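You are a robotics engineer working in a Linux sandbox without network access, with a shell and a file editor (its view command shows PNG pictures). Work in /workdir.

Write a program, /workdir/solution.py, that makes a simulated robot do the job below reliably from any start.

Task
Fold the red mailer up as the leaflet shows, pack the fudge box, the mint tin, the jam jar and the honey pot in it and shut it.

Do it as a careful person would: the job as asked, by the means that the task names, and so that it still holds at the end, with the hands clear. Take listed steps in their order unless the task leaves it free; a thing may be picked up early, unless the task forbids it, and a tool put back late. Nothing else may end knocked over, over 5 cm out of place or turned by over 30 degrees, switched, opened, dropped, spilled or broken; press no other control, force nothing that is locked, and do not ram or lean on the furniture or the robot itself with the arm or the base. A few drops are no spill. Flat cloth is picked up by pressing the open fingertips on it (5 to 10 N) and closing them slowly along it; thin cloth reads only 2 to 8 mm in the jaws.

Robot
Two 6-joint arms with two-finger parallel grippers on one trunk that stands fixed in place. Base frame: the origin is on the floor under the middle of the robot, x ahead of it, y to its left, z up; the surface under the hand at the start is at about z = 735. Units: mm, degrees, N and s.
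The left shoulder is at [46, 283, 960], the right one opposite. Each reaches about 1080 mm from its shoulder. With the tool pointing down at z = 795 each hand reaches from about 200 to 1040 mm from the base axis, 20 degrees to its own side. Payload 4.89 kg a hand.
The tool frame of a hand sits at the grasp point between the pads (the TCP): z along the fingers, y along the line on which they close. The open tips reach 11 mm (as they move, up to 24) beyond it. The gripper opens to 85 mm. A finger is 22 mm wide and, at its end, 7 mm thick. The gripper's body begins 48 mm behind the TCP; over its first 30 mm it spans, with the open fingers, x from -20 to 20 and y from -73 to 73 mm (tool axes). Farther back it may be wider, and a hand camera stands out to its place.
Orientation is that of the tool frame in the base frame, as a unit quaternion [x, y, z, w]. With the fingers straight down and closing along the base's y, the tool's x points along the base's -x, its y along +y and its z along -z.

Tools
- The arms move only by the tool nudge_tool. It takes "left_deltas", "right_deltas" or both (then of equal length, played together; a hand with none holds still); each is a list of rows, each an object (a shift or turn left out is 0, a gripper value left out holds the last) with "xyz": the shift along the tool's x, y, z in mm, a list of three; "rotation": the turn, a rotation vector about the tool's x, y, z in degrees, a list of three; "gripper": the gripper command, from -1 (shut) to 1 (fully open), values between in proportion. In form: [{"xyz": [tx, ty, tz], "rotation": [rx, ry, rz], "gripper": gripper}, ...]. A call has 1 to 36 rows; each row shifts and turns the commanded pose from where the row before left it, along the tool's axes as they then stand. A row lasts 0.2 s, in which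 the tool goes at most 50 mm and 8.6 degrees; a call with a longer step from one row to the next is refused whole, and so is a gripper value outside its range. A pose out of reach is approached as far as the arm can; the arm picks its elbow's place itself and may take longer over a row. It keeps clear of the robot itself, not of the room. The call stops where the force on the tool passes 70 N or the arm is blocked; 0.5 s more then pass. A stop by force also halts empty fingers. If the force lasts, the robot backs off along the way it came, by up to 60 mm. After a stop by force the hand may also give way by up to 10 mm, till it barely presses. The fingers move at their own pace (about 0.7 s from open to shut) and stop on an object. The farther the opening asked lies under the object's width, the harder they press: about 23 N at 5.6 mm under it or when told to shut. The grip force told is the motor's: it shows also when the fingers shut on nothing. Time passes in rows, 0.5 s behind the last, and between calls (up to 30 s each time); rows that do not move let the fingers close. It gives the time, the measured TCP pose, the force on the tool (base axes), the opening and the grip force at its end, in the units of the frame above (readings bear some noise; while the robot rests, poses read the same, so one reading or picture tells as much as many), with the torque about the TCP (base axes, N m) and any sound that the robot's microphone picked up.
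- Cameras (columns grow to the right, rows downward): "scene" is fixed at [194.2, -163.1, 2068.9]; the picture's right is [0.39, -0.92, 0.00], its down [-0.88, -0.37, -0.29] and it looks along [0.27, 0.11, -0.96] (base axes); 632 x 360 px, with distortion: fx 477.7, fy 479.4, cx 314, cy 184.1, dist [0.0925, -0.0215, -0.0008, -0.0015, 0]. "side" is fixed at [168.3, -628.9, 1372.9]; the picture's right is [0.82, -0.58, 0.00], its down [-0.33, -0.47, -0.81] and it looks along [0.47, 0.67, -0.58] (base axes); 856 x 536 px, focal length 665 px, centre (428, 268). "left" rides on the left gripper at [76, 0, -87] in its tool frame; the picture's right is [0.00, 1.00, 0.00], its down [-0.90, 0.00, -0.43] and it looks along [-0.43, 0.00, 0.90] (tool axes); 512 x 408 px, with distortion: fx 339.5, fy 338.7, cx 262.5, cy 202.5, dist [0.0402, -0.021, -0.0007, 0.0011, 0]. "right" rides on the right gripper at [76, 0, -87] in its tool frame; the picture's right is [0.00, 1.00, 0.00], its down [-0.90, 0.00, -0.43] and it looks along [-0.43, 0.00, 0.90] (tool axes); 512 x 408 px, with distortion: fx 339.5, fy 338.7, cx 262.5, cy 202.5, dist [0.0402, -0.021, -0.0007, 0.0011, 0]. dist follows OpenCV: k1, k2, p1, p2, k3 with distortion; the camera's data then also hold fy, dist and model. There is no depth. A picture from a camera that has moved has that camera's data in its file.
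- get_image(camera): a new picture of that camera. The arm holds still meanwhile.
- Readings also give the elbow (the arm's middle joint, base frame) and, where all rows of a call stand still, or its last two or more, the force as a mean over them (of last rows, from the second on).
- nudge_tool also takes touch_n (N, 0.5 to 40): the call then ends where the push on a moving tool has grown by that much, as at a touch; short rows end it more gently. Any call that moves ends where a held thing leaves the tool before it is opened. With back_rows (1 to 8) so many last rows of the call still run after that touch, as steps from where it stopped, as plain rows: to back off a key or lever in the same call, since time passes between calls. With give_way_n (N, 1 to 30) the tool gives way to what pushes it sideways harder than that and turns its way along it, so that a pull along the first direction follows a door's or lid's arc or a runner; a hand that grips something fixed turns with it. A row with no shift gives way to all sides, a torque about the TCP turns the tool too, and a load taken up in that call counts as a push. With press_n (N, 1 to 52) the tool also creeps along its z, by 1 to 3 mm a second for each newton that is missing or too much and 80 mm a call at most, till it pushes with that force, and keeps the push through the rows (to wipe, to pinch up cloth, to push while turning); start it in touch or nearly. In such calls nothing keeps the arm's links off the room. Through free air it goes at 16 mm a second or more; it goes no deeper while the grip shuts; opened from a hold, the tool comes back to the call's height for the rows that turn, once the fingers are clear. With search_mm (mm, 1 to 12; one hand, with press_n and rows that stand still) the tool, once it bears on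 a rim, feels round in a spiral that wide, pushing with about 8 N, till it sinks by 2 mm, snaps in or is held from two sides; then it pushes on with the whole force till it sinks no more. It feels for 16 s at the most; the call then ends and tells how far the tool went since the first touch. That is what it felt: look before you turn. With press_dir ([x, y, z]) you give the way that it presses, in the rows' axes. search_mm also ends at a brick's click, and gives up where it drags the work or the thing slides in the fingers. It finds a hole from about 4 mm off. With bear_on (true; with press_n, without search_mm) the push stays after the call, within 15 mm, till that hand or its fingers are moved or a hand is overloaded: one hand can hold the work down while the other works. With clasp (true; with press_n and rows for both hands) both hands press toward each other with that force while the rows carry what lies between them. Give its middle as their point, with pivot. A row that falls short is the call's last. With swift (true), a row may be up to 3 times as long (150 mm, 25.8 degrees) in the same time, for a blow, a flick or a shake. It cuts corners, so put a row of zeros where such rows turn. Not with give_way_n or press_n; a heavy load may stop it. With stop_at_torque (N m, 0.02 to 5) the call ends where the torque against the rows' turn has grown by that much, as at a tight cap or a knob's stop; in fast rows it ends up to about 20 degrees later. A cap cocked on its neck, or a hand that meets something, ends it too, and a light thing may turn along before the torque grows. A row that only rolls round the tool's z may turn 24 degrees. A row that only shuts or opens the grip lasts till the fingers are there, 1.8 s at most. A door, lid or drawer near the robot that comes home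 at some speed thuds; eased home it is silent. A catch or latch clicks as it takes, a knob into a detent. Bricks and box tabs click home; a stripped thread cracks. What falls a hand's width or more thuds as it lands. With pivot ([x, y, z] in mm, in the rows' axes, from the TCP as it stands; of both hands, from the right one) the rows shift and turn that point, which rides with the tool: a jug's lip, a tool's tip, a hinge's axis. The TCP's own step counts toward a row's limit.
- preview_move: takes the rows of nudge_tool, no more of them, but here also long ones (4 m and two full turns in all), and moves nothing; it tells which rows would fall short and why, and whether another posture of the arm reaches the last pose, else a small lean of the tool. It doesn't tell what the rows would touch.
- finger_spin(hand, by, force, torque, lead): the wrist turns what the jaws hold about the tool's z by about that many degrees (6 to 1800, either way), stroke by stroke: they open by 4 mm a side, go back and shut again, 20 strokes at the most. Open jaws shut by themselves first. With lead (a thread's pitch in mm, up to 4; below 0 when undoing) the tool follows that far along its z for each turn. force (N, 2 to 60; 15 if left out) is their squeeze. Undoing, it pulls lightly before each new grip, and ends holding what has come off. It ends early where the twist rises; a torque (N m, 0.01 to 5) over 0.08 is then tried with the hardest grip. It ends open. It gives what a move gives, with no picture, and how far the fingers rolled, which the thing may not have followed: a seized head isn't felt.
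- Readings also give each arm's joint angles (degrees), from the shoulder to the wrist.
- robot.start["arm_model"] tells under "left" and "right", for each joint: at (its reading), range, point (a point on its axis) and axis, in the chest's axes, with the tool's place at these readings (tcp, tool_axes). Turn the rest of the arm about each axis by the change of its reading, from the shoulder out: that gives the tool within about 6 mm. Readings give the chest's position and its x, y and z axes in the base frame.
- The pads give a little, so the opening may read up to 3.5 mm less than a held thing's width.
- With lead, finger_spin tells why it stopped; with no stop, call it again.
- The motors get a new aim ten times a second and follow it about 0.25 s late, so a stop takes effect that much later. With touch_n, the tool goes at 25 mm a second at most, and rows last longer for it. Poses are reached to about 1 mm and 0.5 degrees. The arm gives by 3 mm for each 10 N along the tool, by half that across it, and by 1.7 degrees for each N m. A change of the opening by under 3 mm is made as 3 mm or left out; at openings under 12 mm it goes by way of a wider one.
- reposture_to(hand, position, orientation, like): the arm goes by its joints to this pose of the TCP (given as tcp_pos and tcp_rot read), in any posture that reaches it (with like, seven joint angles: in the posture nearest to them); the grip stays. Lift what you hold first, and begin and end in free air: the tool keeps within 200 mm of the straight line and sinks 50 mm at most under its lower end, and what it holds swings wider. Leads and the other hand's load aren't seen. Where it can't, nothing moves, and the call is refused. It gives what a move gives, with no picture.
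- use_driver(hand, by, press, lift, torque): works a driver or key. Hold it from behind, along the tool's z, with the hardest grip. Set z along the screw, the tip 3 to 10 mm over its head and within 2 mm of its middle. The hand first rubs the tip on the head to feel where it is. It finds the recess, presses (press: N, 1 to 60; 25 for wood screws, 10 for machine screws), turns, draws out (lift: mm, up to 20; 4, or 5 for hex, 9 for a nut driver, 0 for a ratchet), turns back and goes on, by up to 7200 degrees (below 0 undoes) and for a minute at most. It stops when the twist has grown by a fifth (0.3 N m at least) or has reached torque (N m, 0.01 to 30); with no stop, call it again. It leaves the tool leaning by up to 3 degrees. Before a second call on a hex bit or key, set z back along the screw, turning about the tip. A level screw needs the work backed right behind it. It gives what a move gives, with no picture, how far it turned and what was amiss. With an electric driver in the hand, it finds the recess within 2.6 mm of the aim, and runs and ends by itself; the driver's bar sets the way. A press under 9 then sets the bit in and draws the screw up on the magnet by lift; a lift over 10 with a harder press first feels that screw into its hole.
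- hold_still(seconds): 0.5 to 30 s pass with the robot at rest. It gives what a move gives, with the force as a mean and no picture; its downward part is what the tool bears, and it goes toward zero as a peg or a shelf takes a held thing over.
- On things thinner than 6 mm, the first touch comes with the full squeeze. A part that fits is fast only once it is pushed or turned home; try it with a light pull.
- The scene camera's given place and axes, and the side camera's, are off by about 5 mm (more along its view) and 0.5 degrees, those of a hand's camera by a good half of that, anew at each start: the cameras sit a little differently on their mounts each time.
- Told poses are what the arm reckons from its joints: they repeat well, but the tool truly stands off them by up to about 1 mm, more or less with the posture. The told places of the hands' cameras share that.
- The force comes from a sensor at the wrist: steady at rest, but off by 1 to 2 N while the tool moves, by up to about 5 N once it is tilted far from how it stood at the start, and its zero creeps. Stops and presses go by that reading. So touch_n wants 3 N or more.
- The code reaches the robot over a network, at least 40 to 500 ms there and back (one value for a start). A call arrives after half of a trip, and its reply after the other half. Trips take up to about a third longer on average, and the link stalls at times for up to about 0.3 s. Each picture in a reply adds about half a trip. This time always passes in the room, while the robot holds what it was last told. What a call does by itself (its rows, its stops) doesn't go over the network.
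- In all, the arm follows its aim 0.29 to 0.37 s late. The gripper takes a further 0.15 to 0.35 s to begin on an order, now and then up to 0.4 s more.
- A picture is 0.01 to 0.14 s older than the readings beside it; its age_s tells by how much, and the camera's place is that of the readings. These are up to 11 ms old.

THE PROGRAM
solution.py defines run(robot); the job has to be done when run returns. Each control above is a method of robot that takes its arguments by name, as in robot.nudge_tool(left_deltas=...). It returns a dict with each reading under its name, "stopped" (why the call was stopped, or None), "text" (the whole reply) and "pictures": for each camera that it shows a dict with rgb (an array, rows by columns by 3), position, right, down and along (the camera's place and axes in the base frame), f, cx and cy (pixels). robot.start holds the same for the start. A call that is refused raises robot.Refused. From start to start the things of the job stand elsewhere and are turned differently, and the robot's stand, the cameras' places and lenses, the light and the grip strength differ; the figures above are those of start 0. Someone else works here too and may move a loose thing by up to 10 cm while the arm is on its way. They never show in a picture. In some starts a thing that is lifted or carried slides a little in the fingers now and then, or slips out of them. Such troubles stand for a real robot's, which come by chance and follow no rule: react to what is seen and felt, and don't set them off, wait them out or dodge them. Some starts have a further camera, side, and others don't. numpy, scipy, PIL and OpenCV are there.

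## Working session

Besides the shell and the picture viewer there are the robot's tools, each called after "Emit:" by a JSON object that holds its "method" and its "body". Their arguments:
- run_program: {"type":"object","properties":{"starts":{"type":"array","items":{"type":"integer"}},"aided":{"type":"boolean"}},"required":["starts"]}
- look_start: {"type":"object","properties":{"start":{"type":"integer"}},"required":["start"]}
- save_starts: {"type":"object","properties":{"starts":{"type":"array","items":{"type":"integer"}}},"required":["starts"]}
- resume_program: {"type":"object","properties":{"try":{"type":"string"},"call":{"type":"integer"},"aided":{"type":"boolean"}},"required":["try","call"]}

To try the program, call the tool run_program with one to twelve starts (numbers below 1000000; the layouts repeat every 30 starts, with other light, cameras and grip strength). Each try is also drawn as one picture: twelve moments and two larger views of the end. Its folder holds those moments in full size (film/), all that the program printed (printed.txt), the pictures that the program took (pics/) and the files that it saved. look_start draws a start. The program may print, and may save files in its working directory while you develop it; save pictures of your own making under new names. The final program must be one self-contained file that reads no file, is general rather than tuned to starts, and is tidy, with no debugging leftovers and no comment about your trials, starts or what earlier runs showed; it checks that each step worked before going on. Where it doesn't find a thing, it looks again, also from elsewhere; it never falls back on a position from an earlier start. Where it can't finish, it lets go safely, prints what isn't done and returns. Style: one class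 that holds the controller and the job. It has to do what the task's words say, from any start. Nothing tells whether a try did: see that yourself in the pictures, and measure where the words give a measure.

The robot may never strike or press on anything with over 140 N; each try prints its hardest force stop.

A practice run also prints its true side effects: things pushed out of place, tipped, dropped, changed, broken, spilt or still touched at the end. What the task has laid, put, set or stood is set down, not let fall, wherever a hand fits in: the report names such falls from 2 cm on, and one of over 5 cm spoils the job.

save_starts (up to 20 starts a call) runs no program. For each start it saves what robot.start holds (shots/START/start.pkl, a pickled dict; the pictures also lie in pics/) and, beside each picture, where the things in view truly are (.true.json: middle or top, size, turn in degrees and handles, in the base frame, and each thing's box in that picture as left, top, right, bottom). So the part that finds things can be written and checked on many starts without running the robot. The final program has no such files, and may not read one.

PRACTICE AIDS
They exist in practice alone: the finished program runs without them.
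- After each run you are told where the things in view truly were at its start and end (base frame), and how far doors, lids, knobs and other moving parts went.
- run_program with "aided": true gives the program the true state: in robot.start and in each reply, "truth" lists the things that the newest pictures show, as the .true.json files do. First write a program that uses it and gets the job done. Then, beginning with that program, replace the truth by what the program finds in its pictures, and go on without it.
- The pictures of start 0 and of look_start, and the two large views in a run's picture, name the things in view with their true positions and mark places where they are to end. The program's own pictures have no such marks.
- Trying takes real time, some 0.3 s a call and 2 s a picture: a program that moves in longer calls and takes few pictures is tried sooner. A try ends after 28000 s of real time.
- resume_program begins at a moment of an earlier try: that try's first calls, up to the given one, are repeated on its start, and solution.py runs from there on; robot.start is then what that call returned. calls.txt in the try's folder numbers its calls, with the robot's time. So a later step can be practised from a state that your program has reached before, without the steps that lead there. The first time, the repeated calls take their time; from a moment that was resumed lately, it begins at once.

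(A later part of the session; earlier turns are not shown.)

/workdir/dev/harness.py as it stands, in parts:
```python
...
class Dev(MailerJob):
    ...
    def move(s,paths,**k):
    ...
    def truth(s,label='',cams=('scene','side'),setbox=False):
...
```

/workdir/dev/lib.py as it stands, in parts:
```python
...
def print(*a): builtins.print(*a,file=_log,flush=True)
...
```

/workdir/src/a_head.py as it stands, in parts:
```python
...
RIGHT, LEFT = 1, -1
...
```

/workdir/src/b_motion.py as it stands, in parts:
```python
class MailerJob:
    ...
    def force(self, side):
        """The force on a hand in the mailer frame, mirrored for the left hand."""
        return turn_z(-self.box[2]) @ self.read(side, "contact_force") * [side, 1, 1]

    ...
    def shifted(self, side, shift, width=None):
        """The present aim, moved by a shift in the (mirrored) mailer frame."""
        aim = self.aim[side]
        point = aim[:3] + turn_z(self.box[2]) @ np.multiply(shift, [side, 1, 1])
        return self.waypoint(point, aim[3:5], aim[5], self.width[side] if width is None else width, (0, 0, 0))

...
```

```bash
cd /workdir && cat src/e_fold.py dev/harness.py dev/x3.py dev/x4.py build.py
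```

```text
    # ---------------------------------------------------------------- folding

    def slide_blank(self, goal):
        """One stroke towards a pose: the flat blank is caged by two opposite corners, each between open fingertips."""
        opening = 58.0
        turn = wrap(goal[2] - self.box[2])
        start = self.to_base(BLANK_MIDDLE)
        shift = np.r_[goal[:2], self.table] + turn_z(goal[2]) @ BLANK_MIDDLE - start
        parts = np.linspace(0, 1, 2 + int(max(abs(turn) / 4.0, np.linalg.norm(shift) / 18.0)))

        def place(corner, part, gap=0.0):
            spot = np.add(corner, np.sign(corner) * ((11.0 - opening / 2) / np.sqrt(2) + gap))
            return start + part * shift + turn_z(self.box[2] + part * turn) @ (np.r_[spot, 0] - BLANK_MIDDLE)

        def merit(corners):
            left, right = (np.array([place(corners[side], part) for part in parts]) for side in (LEFT, RIGHT))
            slant = np.abs(np.degrees(np.arctan2(*(left - right)[:, :2].T)))
            fine = (slant < 56) & (np.minimum(left[:, 0], right[:, 0]) > self.edge + 25)
            count = int(np.cumprod(fine).sum())
            return count, -abs(abs(np.degrees(np.arctan(np.divide(*np.subtract(corners[LEFT], corners[RIGHT]))))) - 45)

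        corners = max(({side: (flip * a[0], a[1]), -side: (flip * b[0], b[1])}
                       for a, b in CAGE_CORNERS for flip in (1, -1) for side in HAND), key=merit)
        parts = parts[:max(merit(corners)[0], 1)]

        def cage(side, part, gap, height):
            diagonal = np.degrees(np.arctan2(*np.sign(corners[side])[::-1])) + self.box[2] + turn * parts[-1] / 2
            yaw = 30.0 * side + wrap(2 * (diagonal - 30.0 * side)) / 2 + turn * (part - parts[-1] / 2)
            return self.waypoint(place(corners[side], part, gap) + [0, 0, height], (0, 0), yaw, opening)

        self.free_move({side: [cage(side, 0, 6, 100), cage(side, 0, 6, 12)] for side in HAND})
        low = {side: -0.7 - self.sag(side)[2] for side in HAND}
        self.move({side: [cage(side, 0, 6, 3)] + [cage(side, 0, 6, low[side])] * 2
                   + [cage(side, part, 1.0, low[side]) for part in np.r_[parts, parts[-1]]] for side in HAND}, step=25.0)
        self.free_move({side: [cage(side, parts[-1], 5, 3), cage(side, parts[-1], 5, 100)] for side in HAND})

    def hold(self, side, x, y, lean=(30, 0), yaw=90.0, width=70.0, force=22.0, top=CARD):
        """Pin the mailer down with two spread fingertips, the hand leaning away from the work."""
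        touch = top + 11.0 * sind(np.hypot(*lean))
        self.free_move({side: [self.at(side, (x, y, touch + height), lean, yaw, width) for height in (90, 12, 3)]})
        self.press({side: self.pause(side, 6)}, force, bear_on=True)

    def rest_pose(self, side):
        return self.at(side, (210, -10, 150), (10, 0), 45, self.width[side])

    def let_go(self, side):
        """Lift a holding hand straight up and take it to its own side."""
        self.free_move({side: [self.shifted(side, (0, 0, height)) for height in (8, 20, 95)] + [self.rest_pose(side)]})

    def lift_off(self, side):
        self.free_move({side: [self.shifted(side, shift) for shift in ((0, 0, 8), (2, 0, 20), (45, 0, 90))]})

    def against(self, side, point, facing, out=0.0, up=0.0, lean=0.0):
        """The shut fingers with their flat back against a point that faces `facing` (degrees from x)."""
        outward = np.array([cosd(facing), sind(facing), 0.0])
        return self.at(side, np.r_[point, 0.0][:3] + out * outward + [0, 0, up], lean * outward[:2], abs(facing), 0,
                       -1 if facing < 0 else 1, FINGER)

    def pushing(self, side, crease, facing, angle, length, overlap, lean=0.0):
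        """The shut fingers behind a flap that stands at `angle`, reaching `overlap` past its edge."""
        slope = max(angle, 90.0 - lean)
        out = length * cosd(angle) - overlap * cosd(slope) + CARD / 2 * sind(angle)
        up = length * sind(angle) - overlap * sind(slope) + CARD / 2 * (1 - cosd(angle))
        return self.against(side, crease, facing, out, up, lean)

    def raise_edge(self, side, edge, facing, radius, angle, overhang=0.0):
        """Push the shut fingertips against a flat flap's outer edge and swing it up by friction.

        Where the edge overhangs the table, the fingertips reach that far below it.
        """
        outward = np.array([cosd(facing), sind(facing), 0.0])
        self.free_move({side: [self.against(side, edge, facing, *spot)
                               for spot in ((7 if overhang else -25, 85), (7, 30), (7, 12), (7, 3 - overhang))]})
        if not overhang:
            self.press({side: self.pause(side, 5)}, 3.5)
        self.move({side: [self.shifted(side, -4 * outward + [0, 0, 0.5])]})
        while self.force(side) @ outward < 10.5:
            if (self.tip(side)[:2] - edge) @ outward[:2] < FINGER - 10:
                raise Trouble("the fingers found no edge to push on")
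            self.press({side: self.pause(side, 6)}, 13.0, -outward)
        start = self.tip(side) - FINGER * outward
        angles = np.linspace(0, angle, 14)
        radii = radius - np.interp(angles, [0, 15, 45], [0, 0.5, 3.5])
        arc = [self.against(side, start, facing, part * cosd(turn) - radius, part * sind(turn))
               for turn, part in zip(angles, radii)]
        self.move({side: arc[1:] + arc[-1:] * (1 if overhang else 10)})
        if not overhang:
            self.free_move({side: arc[::-2][:3] + [self.against(side, start, facing, 0, 0.75 * radius),
                                                   self.against(side, start, facing, -15, radius + 10)]})

    def crease(self, side, path, depth):
        """Push a wall over along a path and bear down on it, so that it springs back to upright."""
        self.move({side: path + [path[-1] - np.eye(10)[2] * depth * part for part in (0.3, 0.6, 1, 1, 1)]})
        self.wait(6.0)
        self.truth('crease',('scene','side'))
        self.move({side: path[:-4:-1]})

    def fold_back_wall(self):
        """Raise the tuck flap, carry the straight lid up by it, then push the lid over till it lies on the base."""
        def carry(angle, width=0.0, up=0.0):
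            lean = np.interp(angle, [60, 120], [0, 8])
            radius = 182.5 + np.interp(angle, [0, 30], [0, 0.7])
            point = (55, HALF_DEPTH + radius * cosd(angle) - 24 * sind(lean), 1.5 + radius * sind(angle) + 24 * cosd(lean) + up)
            return np.r_[self.at(RIGHT, point, (6, -lean), 90)[:9], width]

        def push(angle, overlap=30.0):
            return self.pushing(RIGHT, (30, HALF_DEPTH), 90, angle, 239.5, overlap, np.interp(overlap, [30, 190], [20, 6]))

        self.hold(LEFT, 32, 175, (35, 0), 90, 76, force=42)
        self.raise_edge(RIGHT, (45, 301), 90, 57, 72)
        self.free_move({RIGHT: [self.at(RIGHT, (55, 264, height), (6, 0), 90, 70) for height in (70, 70, 70, 70, 14)]})
        self.move({RIGHT: [carry(0, 70)] * 2 + [carry(0, 30)] * 2 + [carry(0)] * 5}, step=10.0)
        self.truth('pinch',('scene',))
        self.lift_off(LEFT)
        self.hold(LEFT, 195, -5, (30, 0), 90, 70, force=30)
        self.move({RIGHT: [carry(angle) for angle in [*range(3, 31, 4), *range(35, 121, 5)]]}, carrying=True)
        self.truth('120',('scene',))
        self.move({RIGHT: [carry(angle) for angle in range(112, 71, -8)]}, carrying=True)
        self.free_move({RIGHT: [carry(72, 50)] * 3 + [carry(72, 50, 55)]})
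        self.truth('released',('scene',))
        self.free_move({RIGHT: [self.shifted(RIGHT, (0, 80, 0), 0), self.shifted(RIGHT, (-15, 125, -60), 0),
                                self.shifted(RIGHT, (-25, 135, -125), 0)]})
        path = [push(angle) for angle in range(44, 123, 6)] + [push(124, overlap) for overlap in range(50, 191, 20)]
        self.move({RIGHT: path})
        self.truth('slid',('side',))
        self.crease(RIGHT, [push(angle, 190) for angle in (131, 138, 145, 152)], 12.0)
        self.free_move({RIGHT: path[:5:-1]})
        self.free_move({RIGHT: [self.shifted(RIGHT, (0, 10, 50)), self.at(RIGHT, (220, 60, 260), (10, 0), 60),
                                self.rest_pose(RIGHT)]})

    def fold_front_wall(self):
        """Lift the wall by its overhanging edge, then push it over till it lies on the base."""
        def push(angle):
            return self.pushing(RIGHT, (24, -HALF_DEPTH), -90, angle, WALL, np.interp(angle, [60, 120], [18, 12]), 6)

        self.lift_off(LEFT)
        self.hold(LEFT, 28, -10, (28, 0), 90, 62, force=42)
        self.free_move({RIGHT: [self.at(RIGHT, (150, -130, 110), (0, 0), 90)]})
        self.raise_edge(RIGHT, (24, -125), -90, WALL, 62, overhang=18.0)
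        self.truth('raised',('scene',))
        self.free_move({RIGHT: [push(angle) for angle in (54, 42, 28)]})
        self.truth('back',('scene',))
        self.lift_off(LEFT)
        self.hold(LEFT, 195, -5, (30, 0), 90, 70, force=30)
        self.crease(RIGHT, [push(angle) for angle in range(35, 148, 8)], 20.0)
        self.free_move({RIGHT: [push(angle) for angle in range(140, 79, -12)]})
        self.free_move({RIGHT: [self.shifted(RIGHT, (0, -5, 50)), self.rest_pose(RIGHT)]})

    def fold_ear(self, side, end):
        """Sweep the shut fingertips round the crease of the front (end = -1) or back (end = 1) ear.

        The fingers sink as they go, so that their drag keeps the wall upright.
        """
        def behind(turn, gap=0.0, out=0.0, up=0.0):
            off = CARD / 2 + FINGER * abs(sind(turn)) + 11.0 * abs(cosd(turn)) + gap
            point = (95.0 + 42.0 * cosd(turn) + off * sind(turn) + out,
                     end * (HALF_DEPTH + 1.5 - 42.0 * sind(turn) + off * cosd(turn)),
                     np.interp(turn, [0, 80, 168], [24, 26, 10]) + up)
            lean = (np.interp(turn, [20, 120], [45, 15]), np.interp(turn, [0, 90], [0, -18])) if end > 0 else (15, 0)
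            return self.at(side, point, lean)

        self.free_move({side: [behind(-25, 12, 65, 80), behind(-25, 12, 50, 15), behind(-25, 12)]})
        self.move({side: [behind(turn) for turn in np.linspace(-20, 168, 20)]})
        self.wait(4.0)
        self.free_move({side: [behind(turn, up=-0.2 * (168 - turn)) for turn in (150, 130, 110, 85)] + [behind(85, up=75)]})

    def straighten_front_wall(self, side):
        path = [self.pushing(side, (55, -HALF_DEPTH), -90, angle, WALL, 14, 6) for angle in (68, 78, 86, 92, 94, 94, 94)]
        above = path[0] + np.eye(10)[2] * 50
        self.free_move({side: [above, path[0]]})
        self.free_move({side: path + path[3::-1] + [above]})

    def prop_back_wall(self, side):
        """Bring a hand round behind the lid and push it till the back wall is upright."""
        def push(angle):
            return self.pushing(side, (35, HALF_DEPTH), 90, angle, 239.5, 30, 20)

        self.free_move({side: [self.shifted(side, (0, 0, height)) for height in (8, 20, 95)]
                        + [self.at(side, (150, -10, 190), (20, 0), 90), self.at(side, (170, 40, 275), (10, 10), 90),
                           self.at(side, (110, 175, 250), (0, 20), 90), push(60)]})
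        self.move({side: [push(angle) for angle in (66, 72, 78, 84, 88, 92, 94, 94)]})

    def fold_side(self, side, prop):
        """Stand the outer wall up, roll the inner one over it and pinch both till the tabs click."""
        def lifting(outer, roll, lean=45.0, width=0.0, out=0.0, up=0.0):
            turns = np.array([outer, outer + 7.0, outer + roll, outer + roll - 90.0])
            lengths = np.array([63.1, 6.8, 29.0, CARD / 2])
            point = (HALF_LENGTH + lengths @ cosd(turns) + out, -8, CARD / 2 + lengths @ sind(turns) + up)
            return self.at(side, point, (lean, -6), 0, width, 1, FINGER)

        def rolling(width, height, lean, x=101.5):
            return self.at(side, (x, -8, height), (lean, -6), 0, width, -1)

        self.raise_edge(side, (229.5, 0), 0, 65, 70)
        self.free_move({side: [lifting(0, 30, out=50, up=55), lifting(0, 30, out=45), lifting(0, 30, out=20)]})
        self.move({side: [lifting(0, 30), lifting(0, 40), lifting(2, 50), lifting(6, 60)]
                   + [lifting(outer, 66) for outer in range(12, 31, 6)]
                   + [lifting(outer, 66, np.interp(outer, [30, 60], [45, 38]), np.interp(outer, [30, 50], [0, 42]))
                      for outer in range(32, 61, 2)] + [lifting(outer, 66, 38, 42) for outer in range(64, 85, 4)]}, step=8.0)
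        self.truth('84',('scene',))
        for stage in ((36, 52, 30), (36, 47, 20)):
            self.move({side: [rolling(*stage)] * 3}, step=4.0)
            self.truth(str(stage),('scene',))
        if prop:
            self.prop_back_wall(-side)
            self.truth('propped')
        for stage in ((38, 42, 13), (38, 36, 9), (32, 30, 5), (25, 26, 2), (18, 24, 0), (14, 22, 0, 100.5)):
            self.move({side: [rolling(*stage)] * 4}, step=4.0)
            self.truth(str(stage),('scene',))

# ======================= dev harness =======================
import builtins, time, pickle, traceback, os
np.set_printoptions(suppress=True,precision=1,linewidth=220)
_log=open('/workdir/log.txt','a')
def log(*a): builtins.print(*a,file=_log,flush=True)
RANGE=[[-170.0,170.0],[-95.0,112.0],[0,0],[2.0,164.0],[-66.0,273.0],[-170.0,170.0],[-175.0,175.0]]
SHORT={'front wall':'FW','back wall':'BW','lid':'LID','tuck flap':'TUCK','left lid wing':'lW','right lid wing':'rW','left front ear':'lFE','right front ear':'rFE','left back ear':'lBE','right back ear':'rBE','left outer wall':'lO','right outer wall':'rO','left wall top':'lT','right wall top':'rT','left inner wall':'lI','right inner wall':'rI'}
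def balls(pose,w):
    R=attitude(pose[3:5],pose[5]); k=w/2
    B=[(0,0,z,45) for z in (-90,-115,-140,-165,-190,-215)]+[(0,0,-242,50),(0,0,-265,45),(76,0,-87,28),(50,0,-110,22),(-48,0,-110,20)]
    B+=[(0,sg*y,z,r) for sg in (1,-1) for y,z,r in ((k+4,tip_reach(w)-10,11),(k+4,-10,11),(k+18,-30,16),(k*.25+44,-62,18),(25,-55,22))]
    B=np.array(B,float); return B[:,:3]@R.T+pose[:3],B[:,3]
def clearance(a,wa,b,wb):
    (p,r),(q,s)=balls(a,wa),balls(b,wb)
    return (np.linalg.norm(p[:,None]-q[None],axis=2)-r[:,None]-s[None]).min()
class Dev(MailerJob):
    verbose=True
    def __init__(s,robot):
        super().__init__(robot); s.things={}; s.n=0
        for t in robot.start.get('truth',[]): s.things[t['name']]=t
    def move(s,paths,**k):
        ps={d:(s.interpolate(d,paths[d],k.get('step',45),k.get('turn',8.5)) if d in paths else [np.r_[s.aim[d],s.width[d]]]) for d in HAND}
        n=max(map(len,ps.values())); cl=[clearance(*(v for d in HAND for v in (ps[d][min(i,len(ps[d])-1)],ps[d][min(i,len(ps[d])-1)][6]))) for i in range(n)]
        if min(cl)<35: log(f'!! hand clearance {min(cl):.0f} at row {int(np.argmin(cl))}/{n}')
        r=super().move(paths,**k)
        for d in paths:
            q=s.read(d,'joint angles'); rg=np.array(s.robot.start['arm_model'][HAND[d]]['range'] if 'arm_model' in s.robot.start else RANGE)
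            m=np.minimum(q-rg[:,0],rg[:,1]-q); m[2]=99
            if m.min()<12 or abs(sind(q[5]))<0.3: log('!! joints',HAND[d],q)
        if s.verbose:
            extra=' | '.join(l for l in s.reading['text'].split('\n') if l and not l.startswith(('left_','right_','t:','chest','left joints','right joints')))
            out=f"t{s.reading['t']:.1f}"
            for side in paths:
                ax=Rotation.from_quat(s.read(side,'tcp_rot')).as_matrix(); w=float(s.read(side,'grip_width')); p=s.read(side,'tcp_pos')
                tip=s.to_mailer(p+ax@[0,0,tip_reach(max(w,0))])*[side,1,1]
                err=turn_z(-s.box[2])@(p-s.aim[side][:3])*[side,1,1]
                out+=f" {HAND[side][0].upper()} tip{tip} e{err} F{s.force(side)} w{w:.1f}".replace('  ',' ').replace('[ ','[')
            log(out,extra[:200])
        return r
    def truth(s,label='',cams=('scene','side'),setbox=False):
        seen={}
        for c in cams:
            try: r=s.robot.get_image(camera=c)
            except s.robot.Refused: continue
            for t in r.get('truth',[]): s.things[t['name']]=t; seen[t['name']]=t
        m=seen.get('red mailer',{})
        log('==',label,m.get('centre'),m.get('yaw'),'tilt',m.get('tilt'),' '.join(f"{SHORT[n[11:]]}={t['now']:.0f}" for n,t in sorted(seen.items()) if 'now' in t and abs(t['now'])>1.5))
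        if setbox: s.setbox(seen)
        return seen
    def setbox(s,seen):
        ang={KEY[n[11:]]:t['now'] for n,t in seen.items() if 'now' in t}; fr=panel_frames(ang); A=[];B=[]
        for n,t in seen.items():
            if n=='red mailer': A.append((0,0)); B.append(t['centre'][:2])
            if 'now' not in t: continue
            k=KEY[n[11:]]; par=PANELS[k][0]; ok=True; q=par
            while q!='base': ok&=q in ang and abs(ang[q])<1; q=PANELS[q][0]
            if not ok or (isinstance(k,tuple) and k[0] not in('outer','top','inner')): continue
            A.append(PANELS[k][1]); B.append(t['pivot'][:2])
            if abs(ang[k])<1: A.append(np.add(PANELS[k][1],np.multiply(PANELS[k][2],MID[k if isinstance(k,str) else k[0]]))); B.append(t['centre'][:2])
        if len(A)<3: log('!! no box'); return
        A=np.array(A,float);B=np.array(B,float); a=A-A.mean(0); b=B-B.mean(0)
        h=np.degrees(np.arctan2((a[:,0]*b[:,1]-a[:,1]*b[:,0]).sum(),(a*b).sum()))
        s.box=np.r_[B.mean(0)-turn_z(h)[:2,:2]@A.mean(0),h]; log('   box',s.box,len(A))
    def relocate(s): s.truth('locate',setbox=True)
MID={'front':31.3,'back':31.5,'lid':60,'tuck':28,'outer':31.8,'top':3.6,'inner':31.1}
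KEY={'front wall':'front','back wall':'back','lid':'lid','tuck flap':'tuck'}
for _d,_n in HAND.items(): KEY.update({f'{_n} {a}':(b,_d) for a,b in(('lid wing','wing'),('front ear',)*2,('back ear',)*2,('outer wall','outer'),('wall top','top'),('inner wall','inner'))})
def run(robot):
    t0=time.time(); j=Dev(robot); log('-----------',time.strftime('%H:%M:%S'))
    try: experiment(j)
    except Exception: log(traceback.format_exc())
    log('real',round(time.time()-t0))
def experiment(j):
    j.edge=478; j.box=np.array([565.8,-54.1,-89.7]); j.verbose=False
    j.fold_back_wall()
    j.truth('back wall',setbox=True)
    j.fold_front_wall()
    j.let_go(LEFT)
    j.truth('front wall',setbox=True)
    for side in (RIGHT,LEFT):
        j.hold(-side,28,-5,(28,0),90,24,force=32)
        for end in (1,-1):
            j.fold_ear(side,end)
            j.truth('ear',('scene',))
        if side==RIGHT:
            j.let_go(LEFT)
            j.free_move({RIGHT:[j.rest_pose(RIGHT)]})
    j.straighten_front_wall(LEFT)
    j.truth('ears',setbox=True)
    j.fold_side(LEFT,True)
    j.verbose=True
    j.move({LEFT:[j.at(LEFT,(100.5,20,28),(0,-35),0,14,-1)]},step=6,turn=4)
    j.truth('leaned',('scene',))
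    for z in (24,20,16,12):
        j.move({LEFT:[j.at(LEFT,(100.5,20,z),(0,-35),0,14,-1)]*3},step=6,turn=4)
        j.truth(f'z {z}',('scene',))
    j.truth('end',('scene','side','left'))
def experiment(j):
    j.edge=478; j.box=np.array([578.,-53,-90]); j.width[LEFT]=0
    for k in range(3):
        j.move({LEFT:[j.shifted(LEFT,(0,0,-5))]*3},step=3)
        j.truth('drag',('scene',))
    j.move({LEFT:[j.shifted(LEFT,(0,0,9))]*3},step=3)
    j.truth('drag',('scene',))
    j.free_move({RIGHT:[j.shifted(RIGHT,(0,50,0)),j.shifted(RIGHT,(60,90,60)),j.at(RIGHT,(220,60,270),(10,0),90),j.at(RIGHT,(150,-80,130),(10,0),90)]})
    j.truth('unpropped',('scene',))
    j.straighten_front_wall(RIGHT)
    j.truth('front',('scene',))
    for k in range(3):
        j.move({LEFT:[j.shifted(LEFT,(0,0,-5))]*3},step=3)
        j.truth('drag',('scene',))
import sys,glob,re
parts=sorted(glob.glob('/workdir/src/*.py'))
txt=''.join(open(p).read() for p in parts if not(p.endswith('z_run.py') and len(sys.argv)>1))
if len(sys.argv)>1: txt+=open('/workdir/dev/harness.py').read()+open(sys.argv[1]).read()
open('/workdir/solution.py','w').write(txt); compile(txt,'solution.py','exec'); open('/workdir/log.txt','w').close()
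```

```bash
cd /workdir && cat src/a_head.py src/b_motion.py; cat dev/util.py dev/sheet.py; cat runs/048_start23/calls.txt | tail -40
```

```text
"""Fold the red mailer, pack the four treats in it and shut it.

Mailer frame: the origin is on the table under the middle of the base, x runs to
the robot's right along the box, y towards the lid and z up. Motions are written
for the right hand and mirrored in x for the left one.
"""
import re

import cv2
import numpy as np
from scipy.optimize import least_squares
from scipy.spatial.transform import Rotation

RIGHT, LEFT = 1, -1
HAND = {RIGHT: "right", LEFT: "left"}
POINTING_DOWN = np.diag([-1.0, 1.0, -1.0])
CARD, FINGER = 3.0, 7.5
HALF_LENGTH, HALF_DEPTH, WALL = 98.0, 61.5, 63.5
BLANK_MIDDLE = np.array([0.0, 65.0, 0.0])
CAGE_CORNERS = [((82.5, 301.0), (-229.5, -57.0)), ((82.5, 301.0), (-152.5, -121.5)), ((229.5, 57.0), (-152.5, -121.5))]


def symmetric(half):
    return half + [(-x, y) for x, y in half[::-1]]


# Panel: its parent, a point on its crease, the direction in which it leaves the crease, and its outline.
PANELS = {
    "base": (None, None, None, symmetric([(98.2, -61.5), (98.2, 61.5)])),
    "front": ("base", (0, -61.5), (0, -1), symmetric([(0, -115), (7, -118), (10, -125), (95, -125), (95, -61.5)])),
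    "back": ("base", (0, 61.5), (0, 1), symmetric([(95, 61.5), (95, 124.5)])),
    "lid": ("back", (0, 124.5), (0, 1), symmetric([(87, 124.5), (87, 244)])),
    "tuck": ("lid", (0, 244), (0, 1), symmetric([(82.5, 244), (82.5, 281), (80, 291), (73, 298.5), (63, 301)])),
}
SIDE_PANELS = {
    "front ear": ("front", 95.0, [(95, -64), (150, -64), (152.5, -67), (152.5, -106), (127, -121), (95, -123)]),
    "back ear": ("back", 95.0, [(95, 123), (127, 121), (152.5, 106), (152.5, 67), (150, 64), (95, 64)]),
    "wing": ("lid", 87.0, [(87, 237), (141, 218), (141, 177), (130, 162), (115, 143), (100, 130), (87, 127)]),
    "outer": ("base", 98.2, [(98.2, 63), (161.3, 63), (161.3, -63), (98.2, -63)]),
    "top": ("outer", 161.3, [(161.3, 58.5), (168.1, 58.5), (168.1, -58.5), (161.3, -58.5)]),
    "inner": ("top", 168.1, [(168.1, 58.5), (229.5, 56), (229.5, -56), (168.1, -58.5)]),
}
PANELS.update({(name, side): ((parent, side) if parent in SIDE_PANELS else parent, (side * crease, 0), (side, 0),
                              [(side * x, y) for x, y in outline[::side]])
               for name, (parent, crease, outline) in SIDE_PANELS.items() for side in HAND})


class Trouble(Exception):
    """A step did not work and trying again did not help."""


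def sind(angle):
    return np.sin(np.radians(angle))


def cosd(angle):
    return np.cos(np.radians(angle))


def wrap(angle):
    return (angle + 180.0) % 360.0 - 180.0


def turn_z(angle):
    c, s = cosd(angle), sind(angle)
    return np.array([[c, -s, 0.0], [s, c, 0.0], [0.0, 0.0, 1.0]])


def attitude(lean, yaw):
    """Tool axes of a hand turned by yaw about the vertical, its wrist leaning towards `lean`."""
    swing = Rotation.from_rotvec(np.radians([-lean[1], lean[0], 0.0])).as_matrix()
    return swing @ turn_z(yaw) @ POINTING_DOWN


def tip_reach(width):
    """How far the fingertips stand beyond the TCP at this opening."""
    return np.sqrt(57.5 ** 2 - (width / 2 - 5.5) ** 2) - 33.0

def panel_frames(angles):
    """For each panel, the rotation and shift that take its points on the flat blank to where the folds put them."""
    frames = {"base": (np.eye(3), np.zeros(3))}
    for name, (parent, crease, outward, _) in PANELS.items():
        if parent:
            axis = np.cross([*outward, 0.0], [0.0, 0.0, 1.0])
            fold = Rotation.from_rotvec(axis * np.radians(angles.get(name, 0.0))).as_matrix()
            pivot = np.array([*crease, CARD / 2])
            turn, shift = frames[parent]
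            frames[name] = (turn @ fold, turn @ (pivot - fold @ pivot) + shift)
    return frames



class MailerJob:
    def __init__(self, robot):
        self.robot = robot
        self.reading = dict(robot.start)
        self.table = 735.0
        self.box = np.zeros(3)  # x, y and heading of the mailer frame
        self.aim = {}
        self.width = {side: float(self.read(side, "grip_width")) for side in HAND}
        for side in HAND:
            self.take_aim_from_reading(side)

    # ---------------------------------------------------------------- controller

    def read(self, side, name):
        return np.array(self.reading[f"{HAND[side]}_{name}"], float)

    def to_base(self, point):
        return turn_z(self.box[2]) @ point + [self.box[0], self.box[1], self.table]

    def to_mailer(self, point):
        return turn_z(-self.box[2]) @ (point - np.array([self.box[0], self.box[1], self.table]))

    def force(self, side):
        """The force on a hand in the mailer frame, mirrored for the left hand."""
        return turn_z(-self.box[2]) @ self.read(side, "contact_force") * [side, 1, 1]

    def sag(self, side):
        """How far a hand stands off its aim, in the base frame."""
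        return self.read(side, "tcp_pos") - self.aim[side][:3]

    def tip(self, side):
        """Where the point between the fingertips is, in the (mirrored) mailer frame."""
        reach = Rotation.from_quat(self.read(side, "tcp_rot")).apply([0.0, 0.0, tip_reach(self.width[side])])
        return self.to_mailer(self.read(side, "tcp_pos") + reach) * [side, 1, 1]

    def take_aim_from_reading(self, side):
        axes = Rotation.from_quat(self.read(side, "tcp_rot")).as_matrix()
        up = -axes[:2, 2]
        sine = np.hypot(*up)
        lean = up / max(sine, 1e-9) * np.degrees(np.arctan2(sine, -axes[2, 2]))
        twist = attitude(lean, 0.0).T @ axes
        yaw = -np.degrees(np.arctan2(twist[1, 0], twist[0, 0]))
        near = self.aim[side][5] if side in self.aim else 30.0 * side
        self.aim[side] = np.r_[self.read(side, "tcp_pos"), lean, near + wrap(yaw - near)]

    @staticmethod
    def waypoint(point, lean=(0, 0), yaw=0.0, width=0.0, offset=None):
        """Base frame: the tool point `offset` (by default between the fingertips) lies at `point`."""
        offset = (0.0, 0.0, tip_reach(width)) if offset is None else offset
        return np.r_[point, lean, yaw, offset, width].astype(float)

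    def at(self, side, point, lean=(0, 0), yaw=0.0, width=0.0, finger=0, back=0.0):
        """A waypoint in the mailer frame; finger = 1 or -1 puts that fingertip, `back` behind its pad, at the point."""
        lean = turn_z(self.box[2])[:2, :2] @ [side * lean[0], lean[1]]
        offset = (0.0, side * finger * (width / 2 + back), tip_reach(width))
        return self.waypoint(self.to_base(np.multiply(point, [side, 1, 1])), lean,
                             side * yaw + self.box[2] + 90.0, width, offset)

    def shifted(self, side, shift, width=None):
        """The present aim, moved by a shift in the (mirrored) mailer frame."""
        aim = self.aim[side]
        point = aim[:3] + turn_z(self.box[2]) @ np.multiply(shift, [side, 1, 1])
        return self.waypoint(point, aim[3:5], aim[5], self.width[side] if width is None else width, (0, 0, 0))

    def interpolate(self, side, path, step, turn):
        """One TCP pose and opening for each row along a list of waypoints."""
        poses, last = [], self.aim[side]
        for goal in path:
            offset = goal[6:9]
            start = np.r_[last[:3] + attitude(last[3:5], last[5]) @ offset, last[3:]]
            change = goal[:6] - start
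            angle = np.hypot(*change[3:5]) + abs(change[5])
            swing = np.radians(angle) * np.linalg.norm(offset)
            length = np.linalg.norm(change[:3])
            count = int(np.ceil(max(length / step, (length + swing) / 49.0, angle / turn, 1.0) - 1e-6))
            for part in np.arange(1, count + 1) / count:
                pose = start + part * change
                last = np.r_[pose[:3] - attitude(pose[3:5], pose[5]) @ offset, pose[3:]]
                poses.append(np.r_[last, goal[9]])
        return poses

    def rows(self, side, poses):
        rows, last = [], self.aim[side]
        for pose in poses:
            axes, new_axes = attitude(last[3:5], last[5]), attitude(pose[3:5], pose[5])
            rows.append({"xyz": (axes.T @ (pose[:3] - last[:3])).tolist(),
                         "rotation": Rotation.from_matrix(axes.T @ new_axes).as_rotvec(degrees=True).tolist(),
                         "gripper": float(np.clip(pose[6] / 42.5 - 1.0, -1.0, 1.0))})
            last = pose
        return rows

    def move(self, paths, step=45.0, turn=8.5, carrying=False, **options):
        """Run the hands in `paths` through their waypoints; returns why the motion stopped, if it did."""
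        poses = {side: self.interpolate(side, path, step, turn) for side, path in paths.items()}
        while any(poses.values()):
            count = min(36, max(map(len, poses.values())))
            batch = {side: (own + own[-1:] * count)[:count] for side, own in poses.items() if own}
            reply = self.robot.nudge_tool(**options, **{
                f"{HAND[side]}_deltas": self.rows(side, own) for side, own in batch.items()})
            self.reading.update(reply)
            stopped = reply["stopped"]
            for side, own in batch.items():
                self.aim[side], self.width[side] = own[-1][:6], own[-1][6]
                astray = "press_n" not in options and np.linalg.norm(self.sag(side)) > 25.0
                if not stopped and (astray or "short by" in reply["text"]):
                    stopped = f"the {HAND[side]} hand fell short of its aim"
            if stopped or "press_n" in options:
                for side in batch:
                    self.take_aim_from_reading(side)
            if not stopped:
                poses = {side: own[count:] for side, own in poses.items()}
            elif "left the tool" in stopped and not carrying:
                # Empty fingers that spring back from a push look like a lost load: go on.
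                row = re.search(r"row (\d+)", stopped)
                done = int(row.group(1)) if row else count
                for side, own in batch.items():
                    rest = [np.r_[pose[:6], 0, 0, 0, pose[6]] for pose in poses[side][done - 1:] or own[-1:]]
                    poses[side] = self.interpolate(side, rest, 49.0, 8.55)
            elif "left the tool" in stopped or "touch_n" in options:
                return stopped
            else:
                raise Trouble(stopped)
        return None

    def free_move(self, paths, **options):
        """A motion that ends in free air, where the reading shows what the arm is really told."""
        stopped = self.move(paths, **options)
        for side in paths:
            if np.linalg.norm(self.sag(side)) > 2.0:
                self.take_aim_from_reading(side)
        return stopped

    def press(self, paths, force, direction=(0, 0, -1), **options):
        """Run waypoints while pushing with a set force along a (mirrored) mailer-frame direction."""
        side = next(iter(paths))
        along = turn_z(self.box[2]) @ np.multiply(direction, [side, 1, 1])
        in_tool = attitude(self.aim[side][3:5], self.aim[side][5]).T @ along
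        return self.move(paths, press_n=force, press_dir=in_tool.tolist(), **options)

    def wait(self, seconds):
        self.reading.update(self.robot.hold_still(seconds=seconds))

    def pause(self, side, rows=3):
        """Waypoints that keep a hand still, so that its fingers and its force reading settle."""
        return [self.shifted(side, (0, 0, 0))] * rows

import cv2,glob,json,numpy as np,pickle
def loadpic(f):
    d=json.load(open(f[:-4]+'.json')); d={k:(np.array(v) if isinstance(v,list) else v) for k,v in d.items()}
    d['rgb']=cv2.imread(f)[:,:,::-1].copy(); return d
def project(pic,P):
    Q=np.asarray(P,float)-pic['position']
    z=Q@pic['along']; x=(Q@pic['right'])/z; y=(Q@pic['down'])/z
    k1,k2,p1,p2,k3=pic.get('dist',np.zeros(5))
    r2=x*x+y*y; r2c=np.minimum(r2,1.5); g=1+k1*r2c+k2*r2c**2+k3*r2c**3
    xd=x*g+2*p1*x*y+p2*(r2+2*x*x); yd=y*g+p1*(r2+2*y*y)+2*p2*x*y
    uv=np.stack([pic['f']*xd+pic['cx'],pic.get('fy',pic['f'])*yd+pic['cy']],-1)
    uv[z<1]=-1e4
    return uv
def rect(pic,c,yaw,xr,yr,res,z=738):
    a=np.radians(yaw); xs=np.arange(xr[0],xr[1],res); ys=np.arange(yr[1],yr[0],-res)
    X,Y=np.meshgrid(xs,ys)
    P=np.stack([c[0]+X*np.cos(a)-Y*np.sin(a),c[1]+X*np.sin(a)+Y*np.cos(a),np.full_like(X,z)],-1)
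    uv=project(pic,P).astype(np.float32)
    return cv2.remap(pic['rgb'],uv[...,0],uv[...,1],cv2.INTER_CUBIC),uv
import cv2,glob,sys,numpy as np
# sheet.py run cam x0 y0 x1 y1 scale idx...
run,cam=sys.argv[1:3]; x0,y0,x1,y1=map(int,sys.argv[3:7]); sc=float(sys.argv[7])
fs=sorted(glob.glob(f'/workdir/runs/{run}*/film/*.png' if cam=='film' else f'/workdir/runs/{run}*/pics/*{cam}.png'))
idx=[int(a) for a in sys.argv[8:]] or range(len(fs)); ims=[]
for i in idx:
    im=cv2.resize(cv2.imread(fs[i])[y0:y1,x0:x1],None,fx=sc,fy=sc,interpolation=cv2.INTER_CUBIC); cv2.putText(im,fs[i].split('/')[-1][:-4],(4,16),0,.55,(0,255,255),2); ims.append(im)
n=max(1,min(len(ims),1500//ims[0].shape[1])); ims+=[ims[0]*0]*(-len(ims)%n)
cv2.imwrite('/workdir/v0.png',np.vstack([np.hstack(ims[i:i+n]) for i in range(0,len(ims),n)])); print(len(fs))
136 265.4 s nudge_tool
137 268.0 s nudge_tool
138 275.9 s nudge_tool
139 276.9 s nudge_tool
140 277.0 s get_image
141 279.1 s nudge_tool
142 279.2 s get_image
143 280.8 s nudge_tool
144 281.0 s get_image
145 282.4 s nudge_tool
146 286.2 s nudge_tool
147 288.5 s nudge_tool
148 288.6 s get_image
149 288.9 s get_image
150 290.7 s nudge_tool
151 290.8 s get_image
152 292.6 s nudge_tool
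153 292.7 s get_image
154 294.5 s nudge_tool
155 294.7 s get_image
156 296.5 s nudge_tool
157 296.6 s get_image
158 298.2 s nudge_tool
159 298.3 s get_image
160 299.9 s nudge_tool
161 300.1 s get_image
162 302.5 s nudge_tool
163 302.6 s get_image
164 304.6 s nudge_tool
165 304.7 s get_image
166 306.4 s nudge_tool
167 307.3 s nudge_tool
168 307.5 s get_image
169 308.9 s nudge_tool
170 309.0 s get_image
171 310.4 s nudge_tool
172 310.6 s get_image
173 310.8 s get_image
174 311.0 s get_image
175 311.4 s get_image
```

View /workdir/start0/pics/000_side.png

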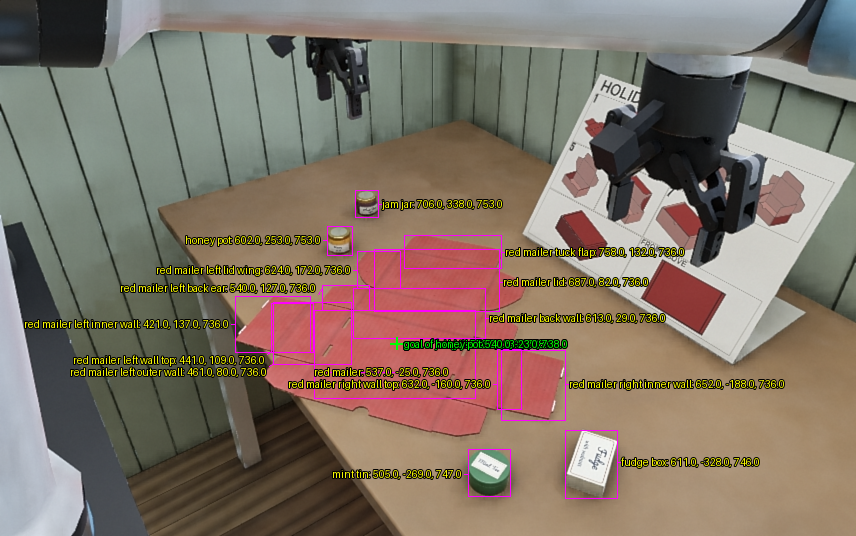

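```bash
cd /workdir && ls runs/048_start23/pics | tail -8 && python3 - <<'E'
import cv2,glob,numpy as np
fs=sorted(glob.glob('runs/048_start23/pics/*.png'))[-3:]
ims=[cv2.imread(f) for f in fs]
print([(f,i.shape) for f,i in zip(fs,ims)])
H=540
ims=[cv2.resize(i,(int(i.shape[1]*H/i.shape[0]),H)) for i in ims]
cv2.imwrite('v0.png',np.hstack(ims[1:]))
E
```

```text
202_scene.json
202_scene.png
203_scene.json
203_scene.png
204_side.json
204_side.png
205_left.json
205_left.png
[('runs/048_start23/pics/203_scene.png', (360, 632, 3)), ('runs/048_start23/pics/204_side.png', (536, 856, 3)), ('runs/048_start23/pics/205_left.png', (408, 512, 3))]
```

View /workdir/v0.png

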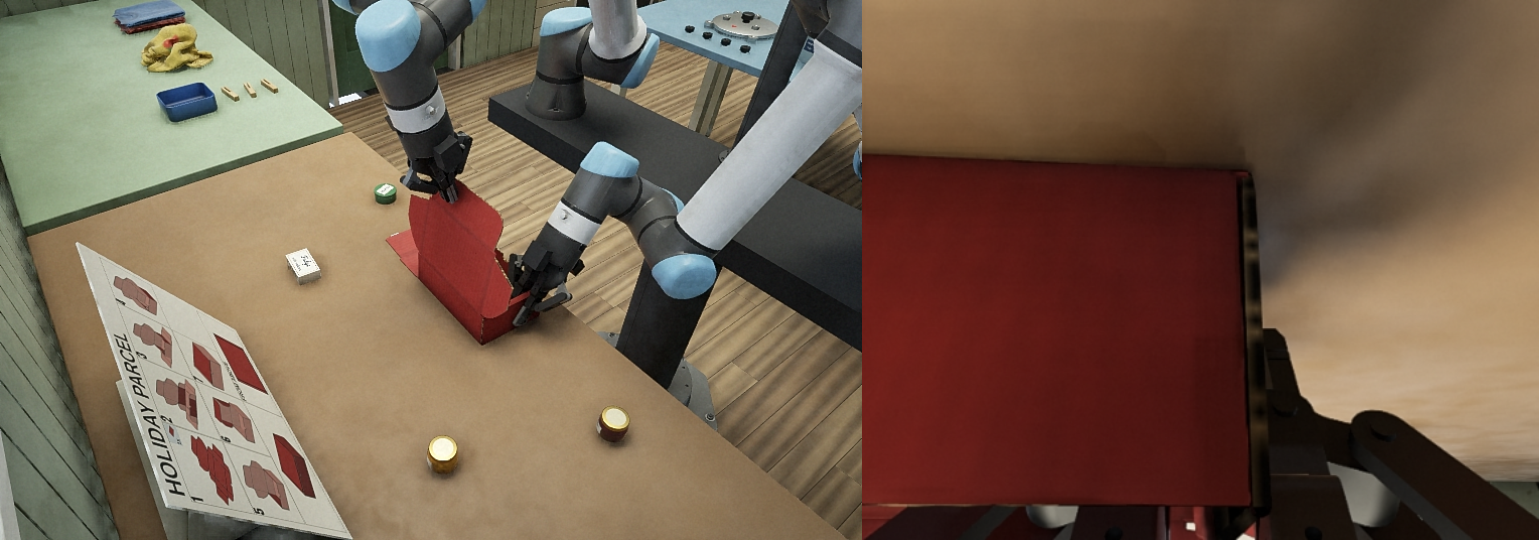

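```bash
cd /workdir && cat > dev/x4.py <<'E'
def experiment(j):
    j.edge=478; j.box=np.array([598.,-53,-92]); j.width[LEFT]=14
    j.aim[LEFT][2]-=3.5
    for k in range(6):
        j.move({LEFT:[j.shifted(LEFT,(0,0,-4))]*3},step=3)
        j.truth('push',('scene',))
        if j.force(LEFT)[2]>50: break
    j.move({LEFT:[j.shifted(LEFT,(0,0,0),0)]*5},step=3)
    j.truth('shut',('scene',))
    j.move({LEFT:[j.shifted(LEFT,(0,0,0),30)]*5},step=3)
    j.truth('open',('scene',))
    j.move({LEFT:[j.shifted(LEFT,(0,0,25),30)]*5},step=6)
    j.truth('up',('scene','side'))
E
python3 build.py dev/x4.py
```

```text
(no output)
```

Emit:
{"method": "resume_program", "body": {"try": "048_start23", "call": 171, "aided": true}}

```text
start 23: the program ran to its end; ended at 328 s after 16 calls; force stops 0; side effects: gift box left roll is still touched; gift box flap is still touched; picture: runs/049_start23/film.png
truly, at the start (base frame, mm): red mailer middle [612.0, -38.0, 736.0], turned -102.0 degrees; fudge box middle [820.0, -294.0, 746.0], turned 84.0 degrees; red mailer inside top [616.0, -39.0, 738.0], turned -102.0 degrees; mint tin middle [570.0, -405.0, 747.0], turned -159.0 degrees; jam jar middle [611.0, 277.0, 753.0], turned 24.0 degrees; honey pot middle [839.0, 176.0, 753.0], turned 43.0 degrees; red mailer left inner wall middle [653.0, 157.0, 736.0], turned to 0.0 degrees (shut 90.0, open 0.0); red mailer left wall top middle [646.0, 123.0, 736.0], turned to 0.0 degrees (shut 90.0, open 0.0); red mailer left front ear middle [548.0, 101.0, 736.0], turned to -0.0 degrees (shut 90.0, open 0.0); red mailer left outer wall middle [639.0, 89.0, 736.0], turned to 0.0 degrees (shut 90.0, open 0.0); red mailer right inner wall middle [570.0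, -233.0, 736.0], turned to 0.0 degrees (shut 90.0, open 0.0); red mailer right wall top middle [577.0, -199.0, 736.0], turned to 0.0 degrees (shut 90.0, open 0.0); red mailer right outer wall middle [584.0, -165.0, 736.0], turned to 0.0 degrees (shut 90.0, open 0.0); red mailer left back ear middle [727.0, 63.0, 736.0], turned to 0.0 degrees (shut 90.0, open 0.0); red mailer right back ear middle [676.0, -177.0, 736.0], turned to 0.0 degrees (shut 90.0, open 0.0); red mailer right front ear middle [496.0, -138.0, 736.0], turned to -0.0 degrees (shut 90.0, open 0.0)
truly, at the end (base frame, mm): red mailer middle [602.0, -56.0, 739.0], turned -91.0 degrees; fudge box middle [820.0, -294.0, 746.0], turned 84.0 degrees; red mailer inside top [606.0, -56.0, 740.0], turned -91.0 degrees; mint tin middle [570.0, -405.0, 747.0], turned -159.0 degrees; jam jar middle [611.0, 277.0, 753.0], turned 24.0 degrees; honey pot middle [839.0, 176.0, 753.0], turned 43.0 degrees; red mailer left front ear middle [568.0, 40.0, 768.0], turned to 89.6 degrees (shut 90.0, open 0.0); red mailer left outer wall middle [603.0, 43.0, 770.0], turned to 90.0 degrees (shut 90.0, open 0.0); red mailer left inner wall middle [603.0, 36.0, 772.0], turned to 109.1 degrees (shut 90.0, open 0.0); red mailer left wall top middle [602.0, 40.0, 802.0], turned to 69.9 degrees (shut 90.0, open 0.0); red mailer tuck flap middle [628.0, -54.0, 947.0], turned to 11.3 degrees (shut 90.0, open 0.0); red mailer left back ear middle [636.0, 39.0, 768.0], turned to 89.6 degrees (shut 90.0, open 0.0); red mailer front wall middle [539.0, -55.0, 768.0], turned to 87.9 degrees (shut 90.0, open 0.0); red mailer lid middle [650.0, -55.0, 862.0], turned to 8.2 degrees (shut 90.0, open 0.0); red mailer left lid wing middle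 [651.0, 55.0, 862.0], turned to -1.0 degrees (shut 90.0, open 0.0); red mailer back wall middle [662.0, -56.0, 772.0], turned to 91.2 degrees (shut 90.0, open 0.0)
truly, parts that move: red mailer left inner wall turns from 90 (shut) to 0 (open) degrees: 0 at the start, 0 to 139.1 on the way, 109.1 at the end; red mailer left wall top turns from 90 (shut) to 0 (open) degrees: 0 at the start, -0.7 to 70.8 on the way, 69.9 at the end; red mailer left front ear turns from 90 (shut) to 0 (open) degrees: -0 at the start, -30.9 to 169.8 on the way, 89.6 at the end; red mailer left outer wall turns from 90 (shut) to 0 (open) degrees: 0 at the start, -2 to 90.6 on the way, 90 at the end; red mailer right inner wall turns from 90 (shut) to 0 (open) degrees: 0 at the start, 0 to 0 on the way, -0 at the end; red mailer right wall top turns from 90 (shut) to 0 (open) degrees: 0 at the start, 0 to 0 on the way, -0 at the end; red mailer right outer wall turns from 90 (shut) to 0 (open) degrees: 0 at the start, 0 to 0.1 on the way, 0.1 at the end; red mailer left back ear turns from 90 (shut) to 0 (open) degrees: 0 at the start, -47.9 to 163.4 on the way, 89.6 at the end
```

```bash
cd /workdir && cat log.txt
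```

```text
----------- 10:05:02
t312.0 L tip[93.8 -5.1 15. ] e[-0. -0.1 6.8] F[1.4 -0.3 17.7] w14.3 
== push [598.0, -53.0, 737.0] -92.0 tilt 0 BW=91 FW=88 lBE=90 lFE=90 lI=123 lW=-4 lO=90 lT=51 LID=8 TUCK=11
t313.8 L tip[93.7 -5.5 14.5] e[-0.1 -0.4 10.3] F[2. -0.8 26.3] w14.3 
== push [598.0, -53.0, 737.0] -92.0 tilt 0 BW=91 FW=88 lBE=90 lFE=90 lI=122 lW=-4 lO=90 lT=53 LID=8 TUCK=11
t315.5 L tip[93.6 -5.7 13.9] e[-0.3 -0.5 13.8] F[3.1 -0.1 33.4] w14.9 
== push [598.0, -53.0, 737.0] -92.0 tilt 0 BW=91 FW=88 lBE=90 lFE=90 lI=118 lW=-4 lO=90 lT=57 LID=8 TUCK=11
t317.3 L tip[93.4 -5.7 13.3] e[-0.5 -0.5 17.2] F[4.6 -3.1 40.2] w15.2 
== push [598.0, -54.0, 737.0] -92.0 tilt 0 BW=91 FW=88 lBE=90 lFE=90 lI=113 lW=-3 lO=90 lT=62 LID=8 TUCK=11
t319.0 L tip[93.5 -5.8 12.4] e[-0.4 -0.5 20.3] F[3. -4.2 47.3] w15.5 
== push [598.0, -54.0, 737.0] -92.0 tilt 0 BW=91 FW=88 lBE=90 lFE=90 lI=106 lW=-3 lO=90 lT=69 LID=8 TUCK=11
t321.9 L tip[92.6 -4.1 12.2] e[-1.  1.1 24.1] F[0.6 3.7 58.8] w14.3 
== push [600.0, -54.0, 737.0] -92.0 tilt 1 BW=91 FW=88 lBE=90 lFE=90 lI=105 lO=90 lT=71 LID=8 TUCK=11
t324.4 L tip[93. -4.5 11.9] e[-0.6 0.8 23.9] F[2.4 1.9 59.9] w13.9 
== shut [601.0, -54.0, 737.0] -91.0 tilt 1 BW=91 FW=88 lBE=90 lFE=90 lI=106 lO=90 lT=70 LID=8 TUCK=11
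Traceback (most recent call last):
  File "solution.py", line 518, in run
    try: experiment(j)
         ~~~~~~~~~~^^^
  File "solution.py", line 530, in experiment
    j.move({LEFT:[j.shifted(LEFT,(0,0,0),30)]*5},step=3)
    ~~~~~~^^^^^^^^^^^^^^^^^^^^^^^^^^^^^^^^^^^^^^^^^^^^^^
  File "solution.py", line 473, in move
    r=super().move(paths,**k)
  File "solution.py", line 214, in move
    raise Trouble(stopped)
<run_path>.Trouble: the left hand fell short of its aim

real 37
```

```bash
cd /workdir && sed -i 's/np.linalg.norm(self.sag(side)) > 25.0/np.linalg.norm(self.sag(side)) > 32.0/' src/b_motion.py && cat > dev/x4.py <<'E'
def experiment(j):
    j.edge=478; j.box=np.array([598.,-53,-92]); j.width[LEFT]=14
    j.aim[LEFT][2]-=3.5
    j.move({LEFT:[j.shifted(LEFT,(0,0,-5))]*3},step=3)
    for k in range(6):
        j.move({LEFT:[j.shifted(LEFT,(0,0,-2.7),14)]*6},step=3)
        j.truth('push',('scene',))
        j.move({LEFT:[j.shifted(LEFT,(0,0,0),0)]*6},step=3)
        j.truth('shut',('scene',))
        if j.force(LEFT)[2]>55: break
    j.move({LEFT:[j.shifted(LEFT,(0,0,0),30)]*5},step=3)
    j.truth('open',('scene',))
    j.move({LEFT:[j.shifted(LEFT,(0,0,25),30)]*5},step=6)
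    j.truth('up',('scene','side'))
E
python3 build.py dev/x4.py
```

```text
(no output)
```

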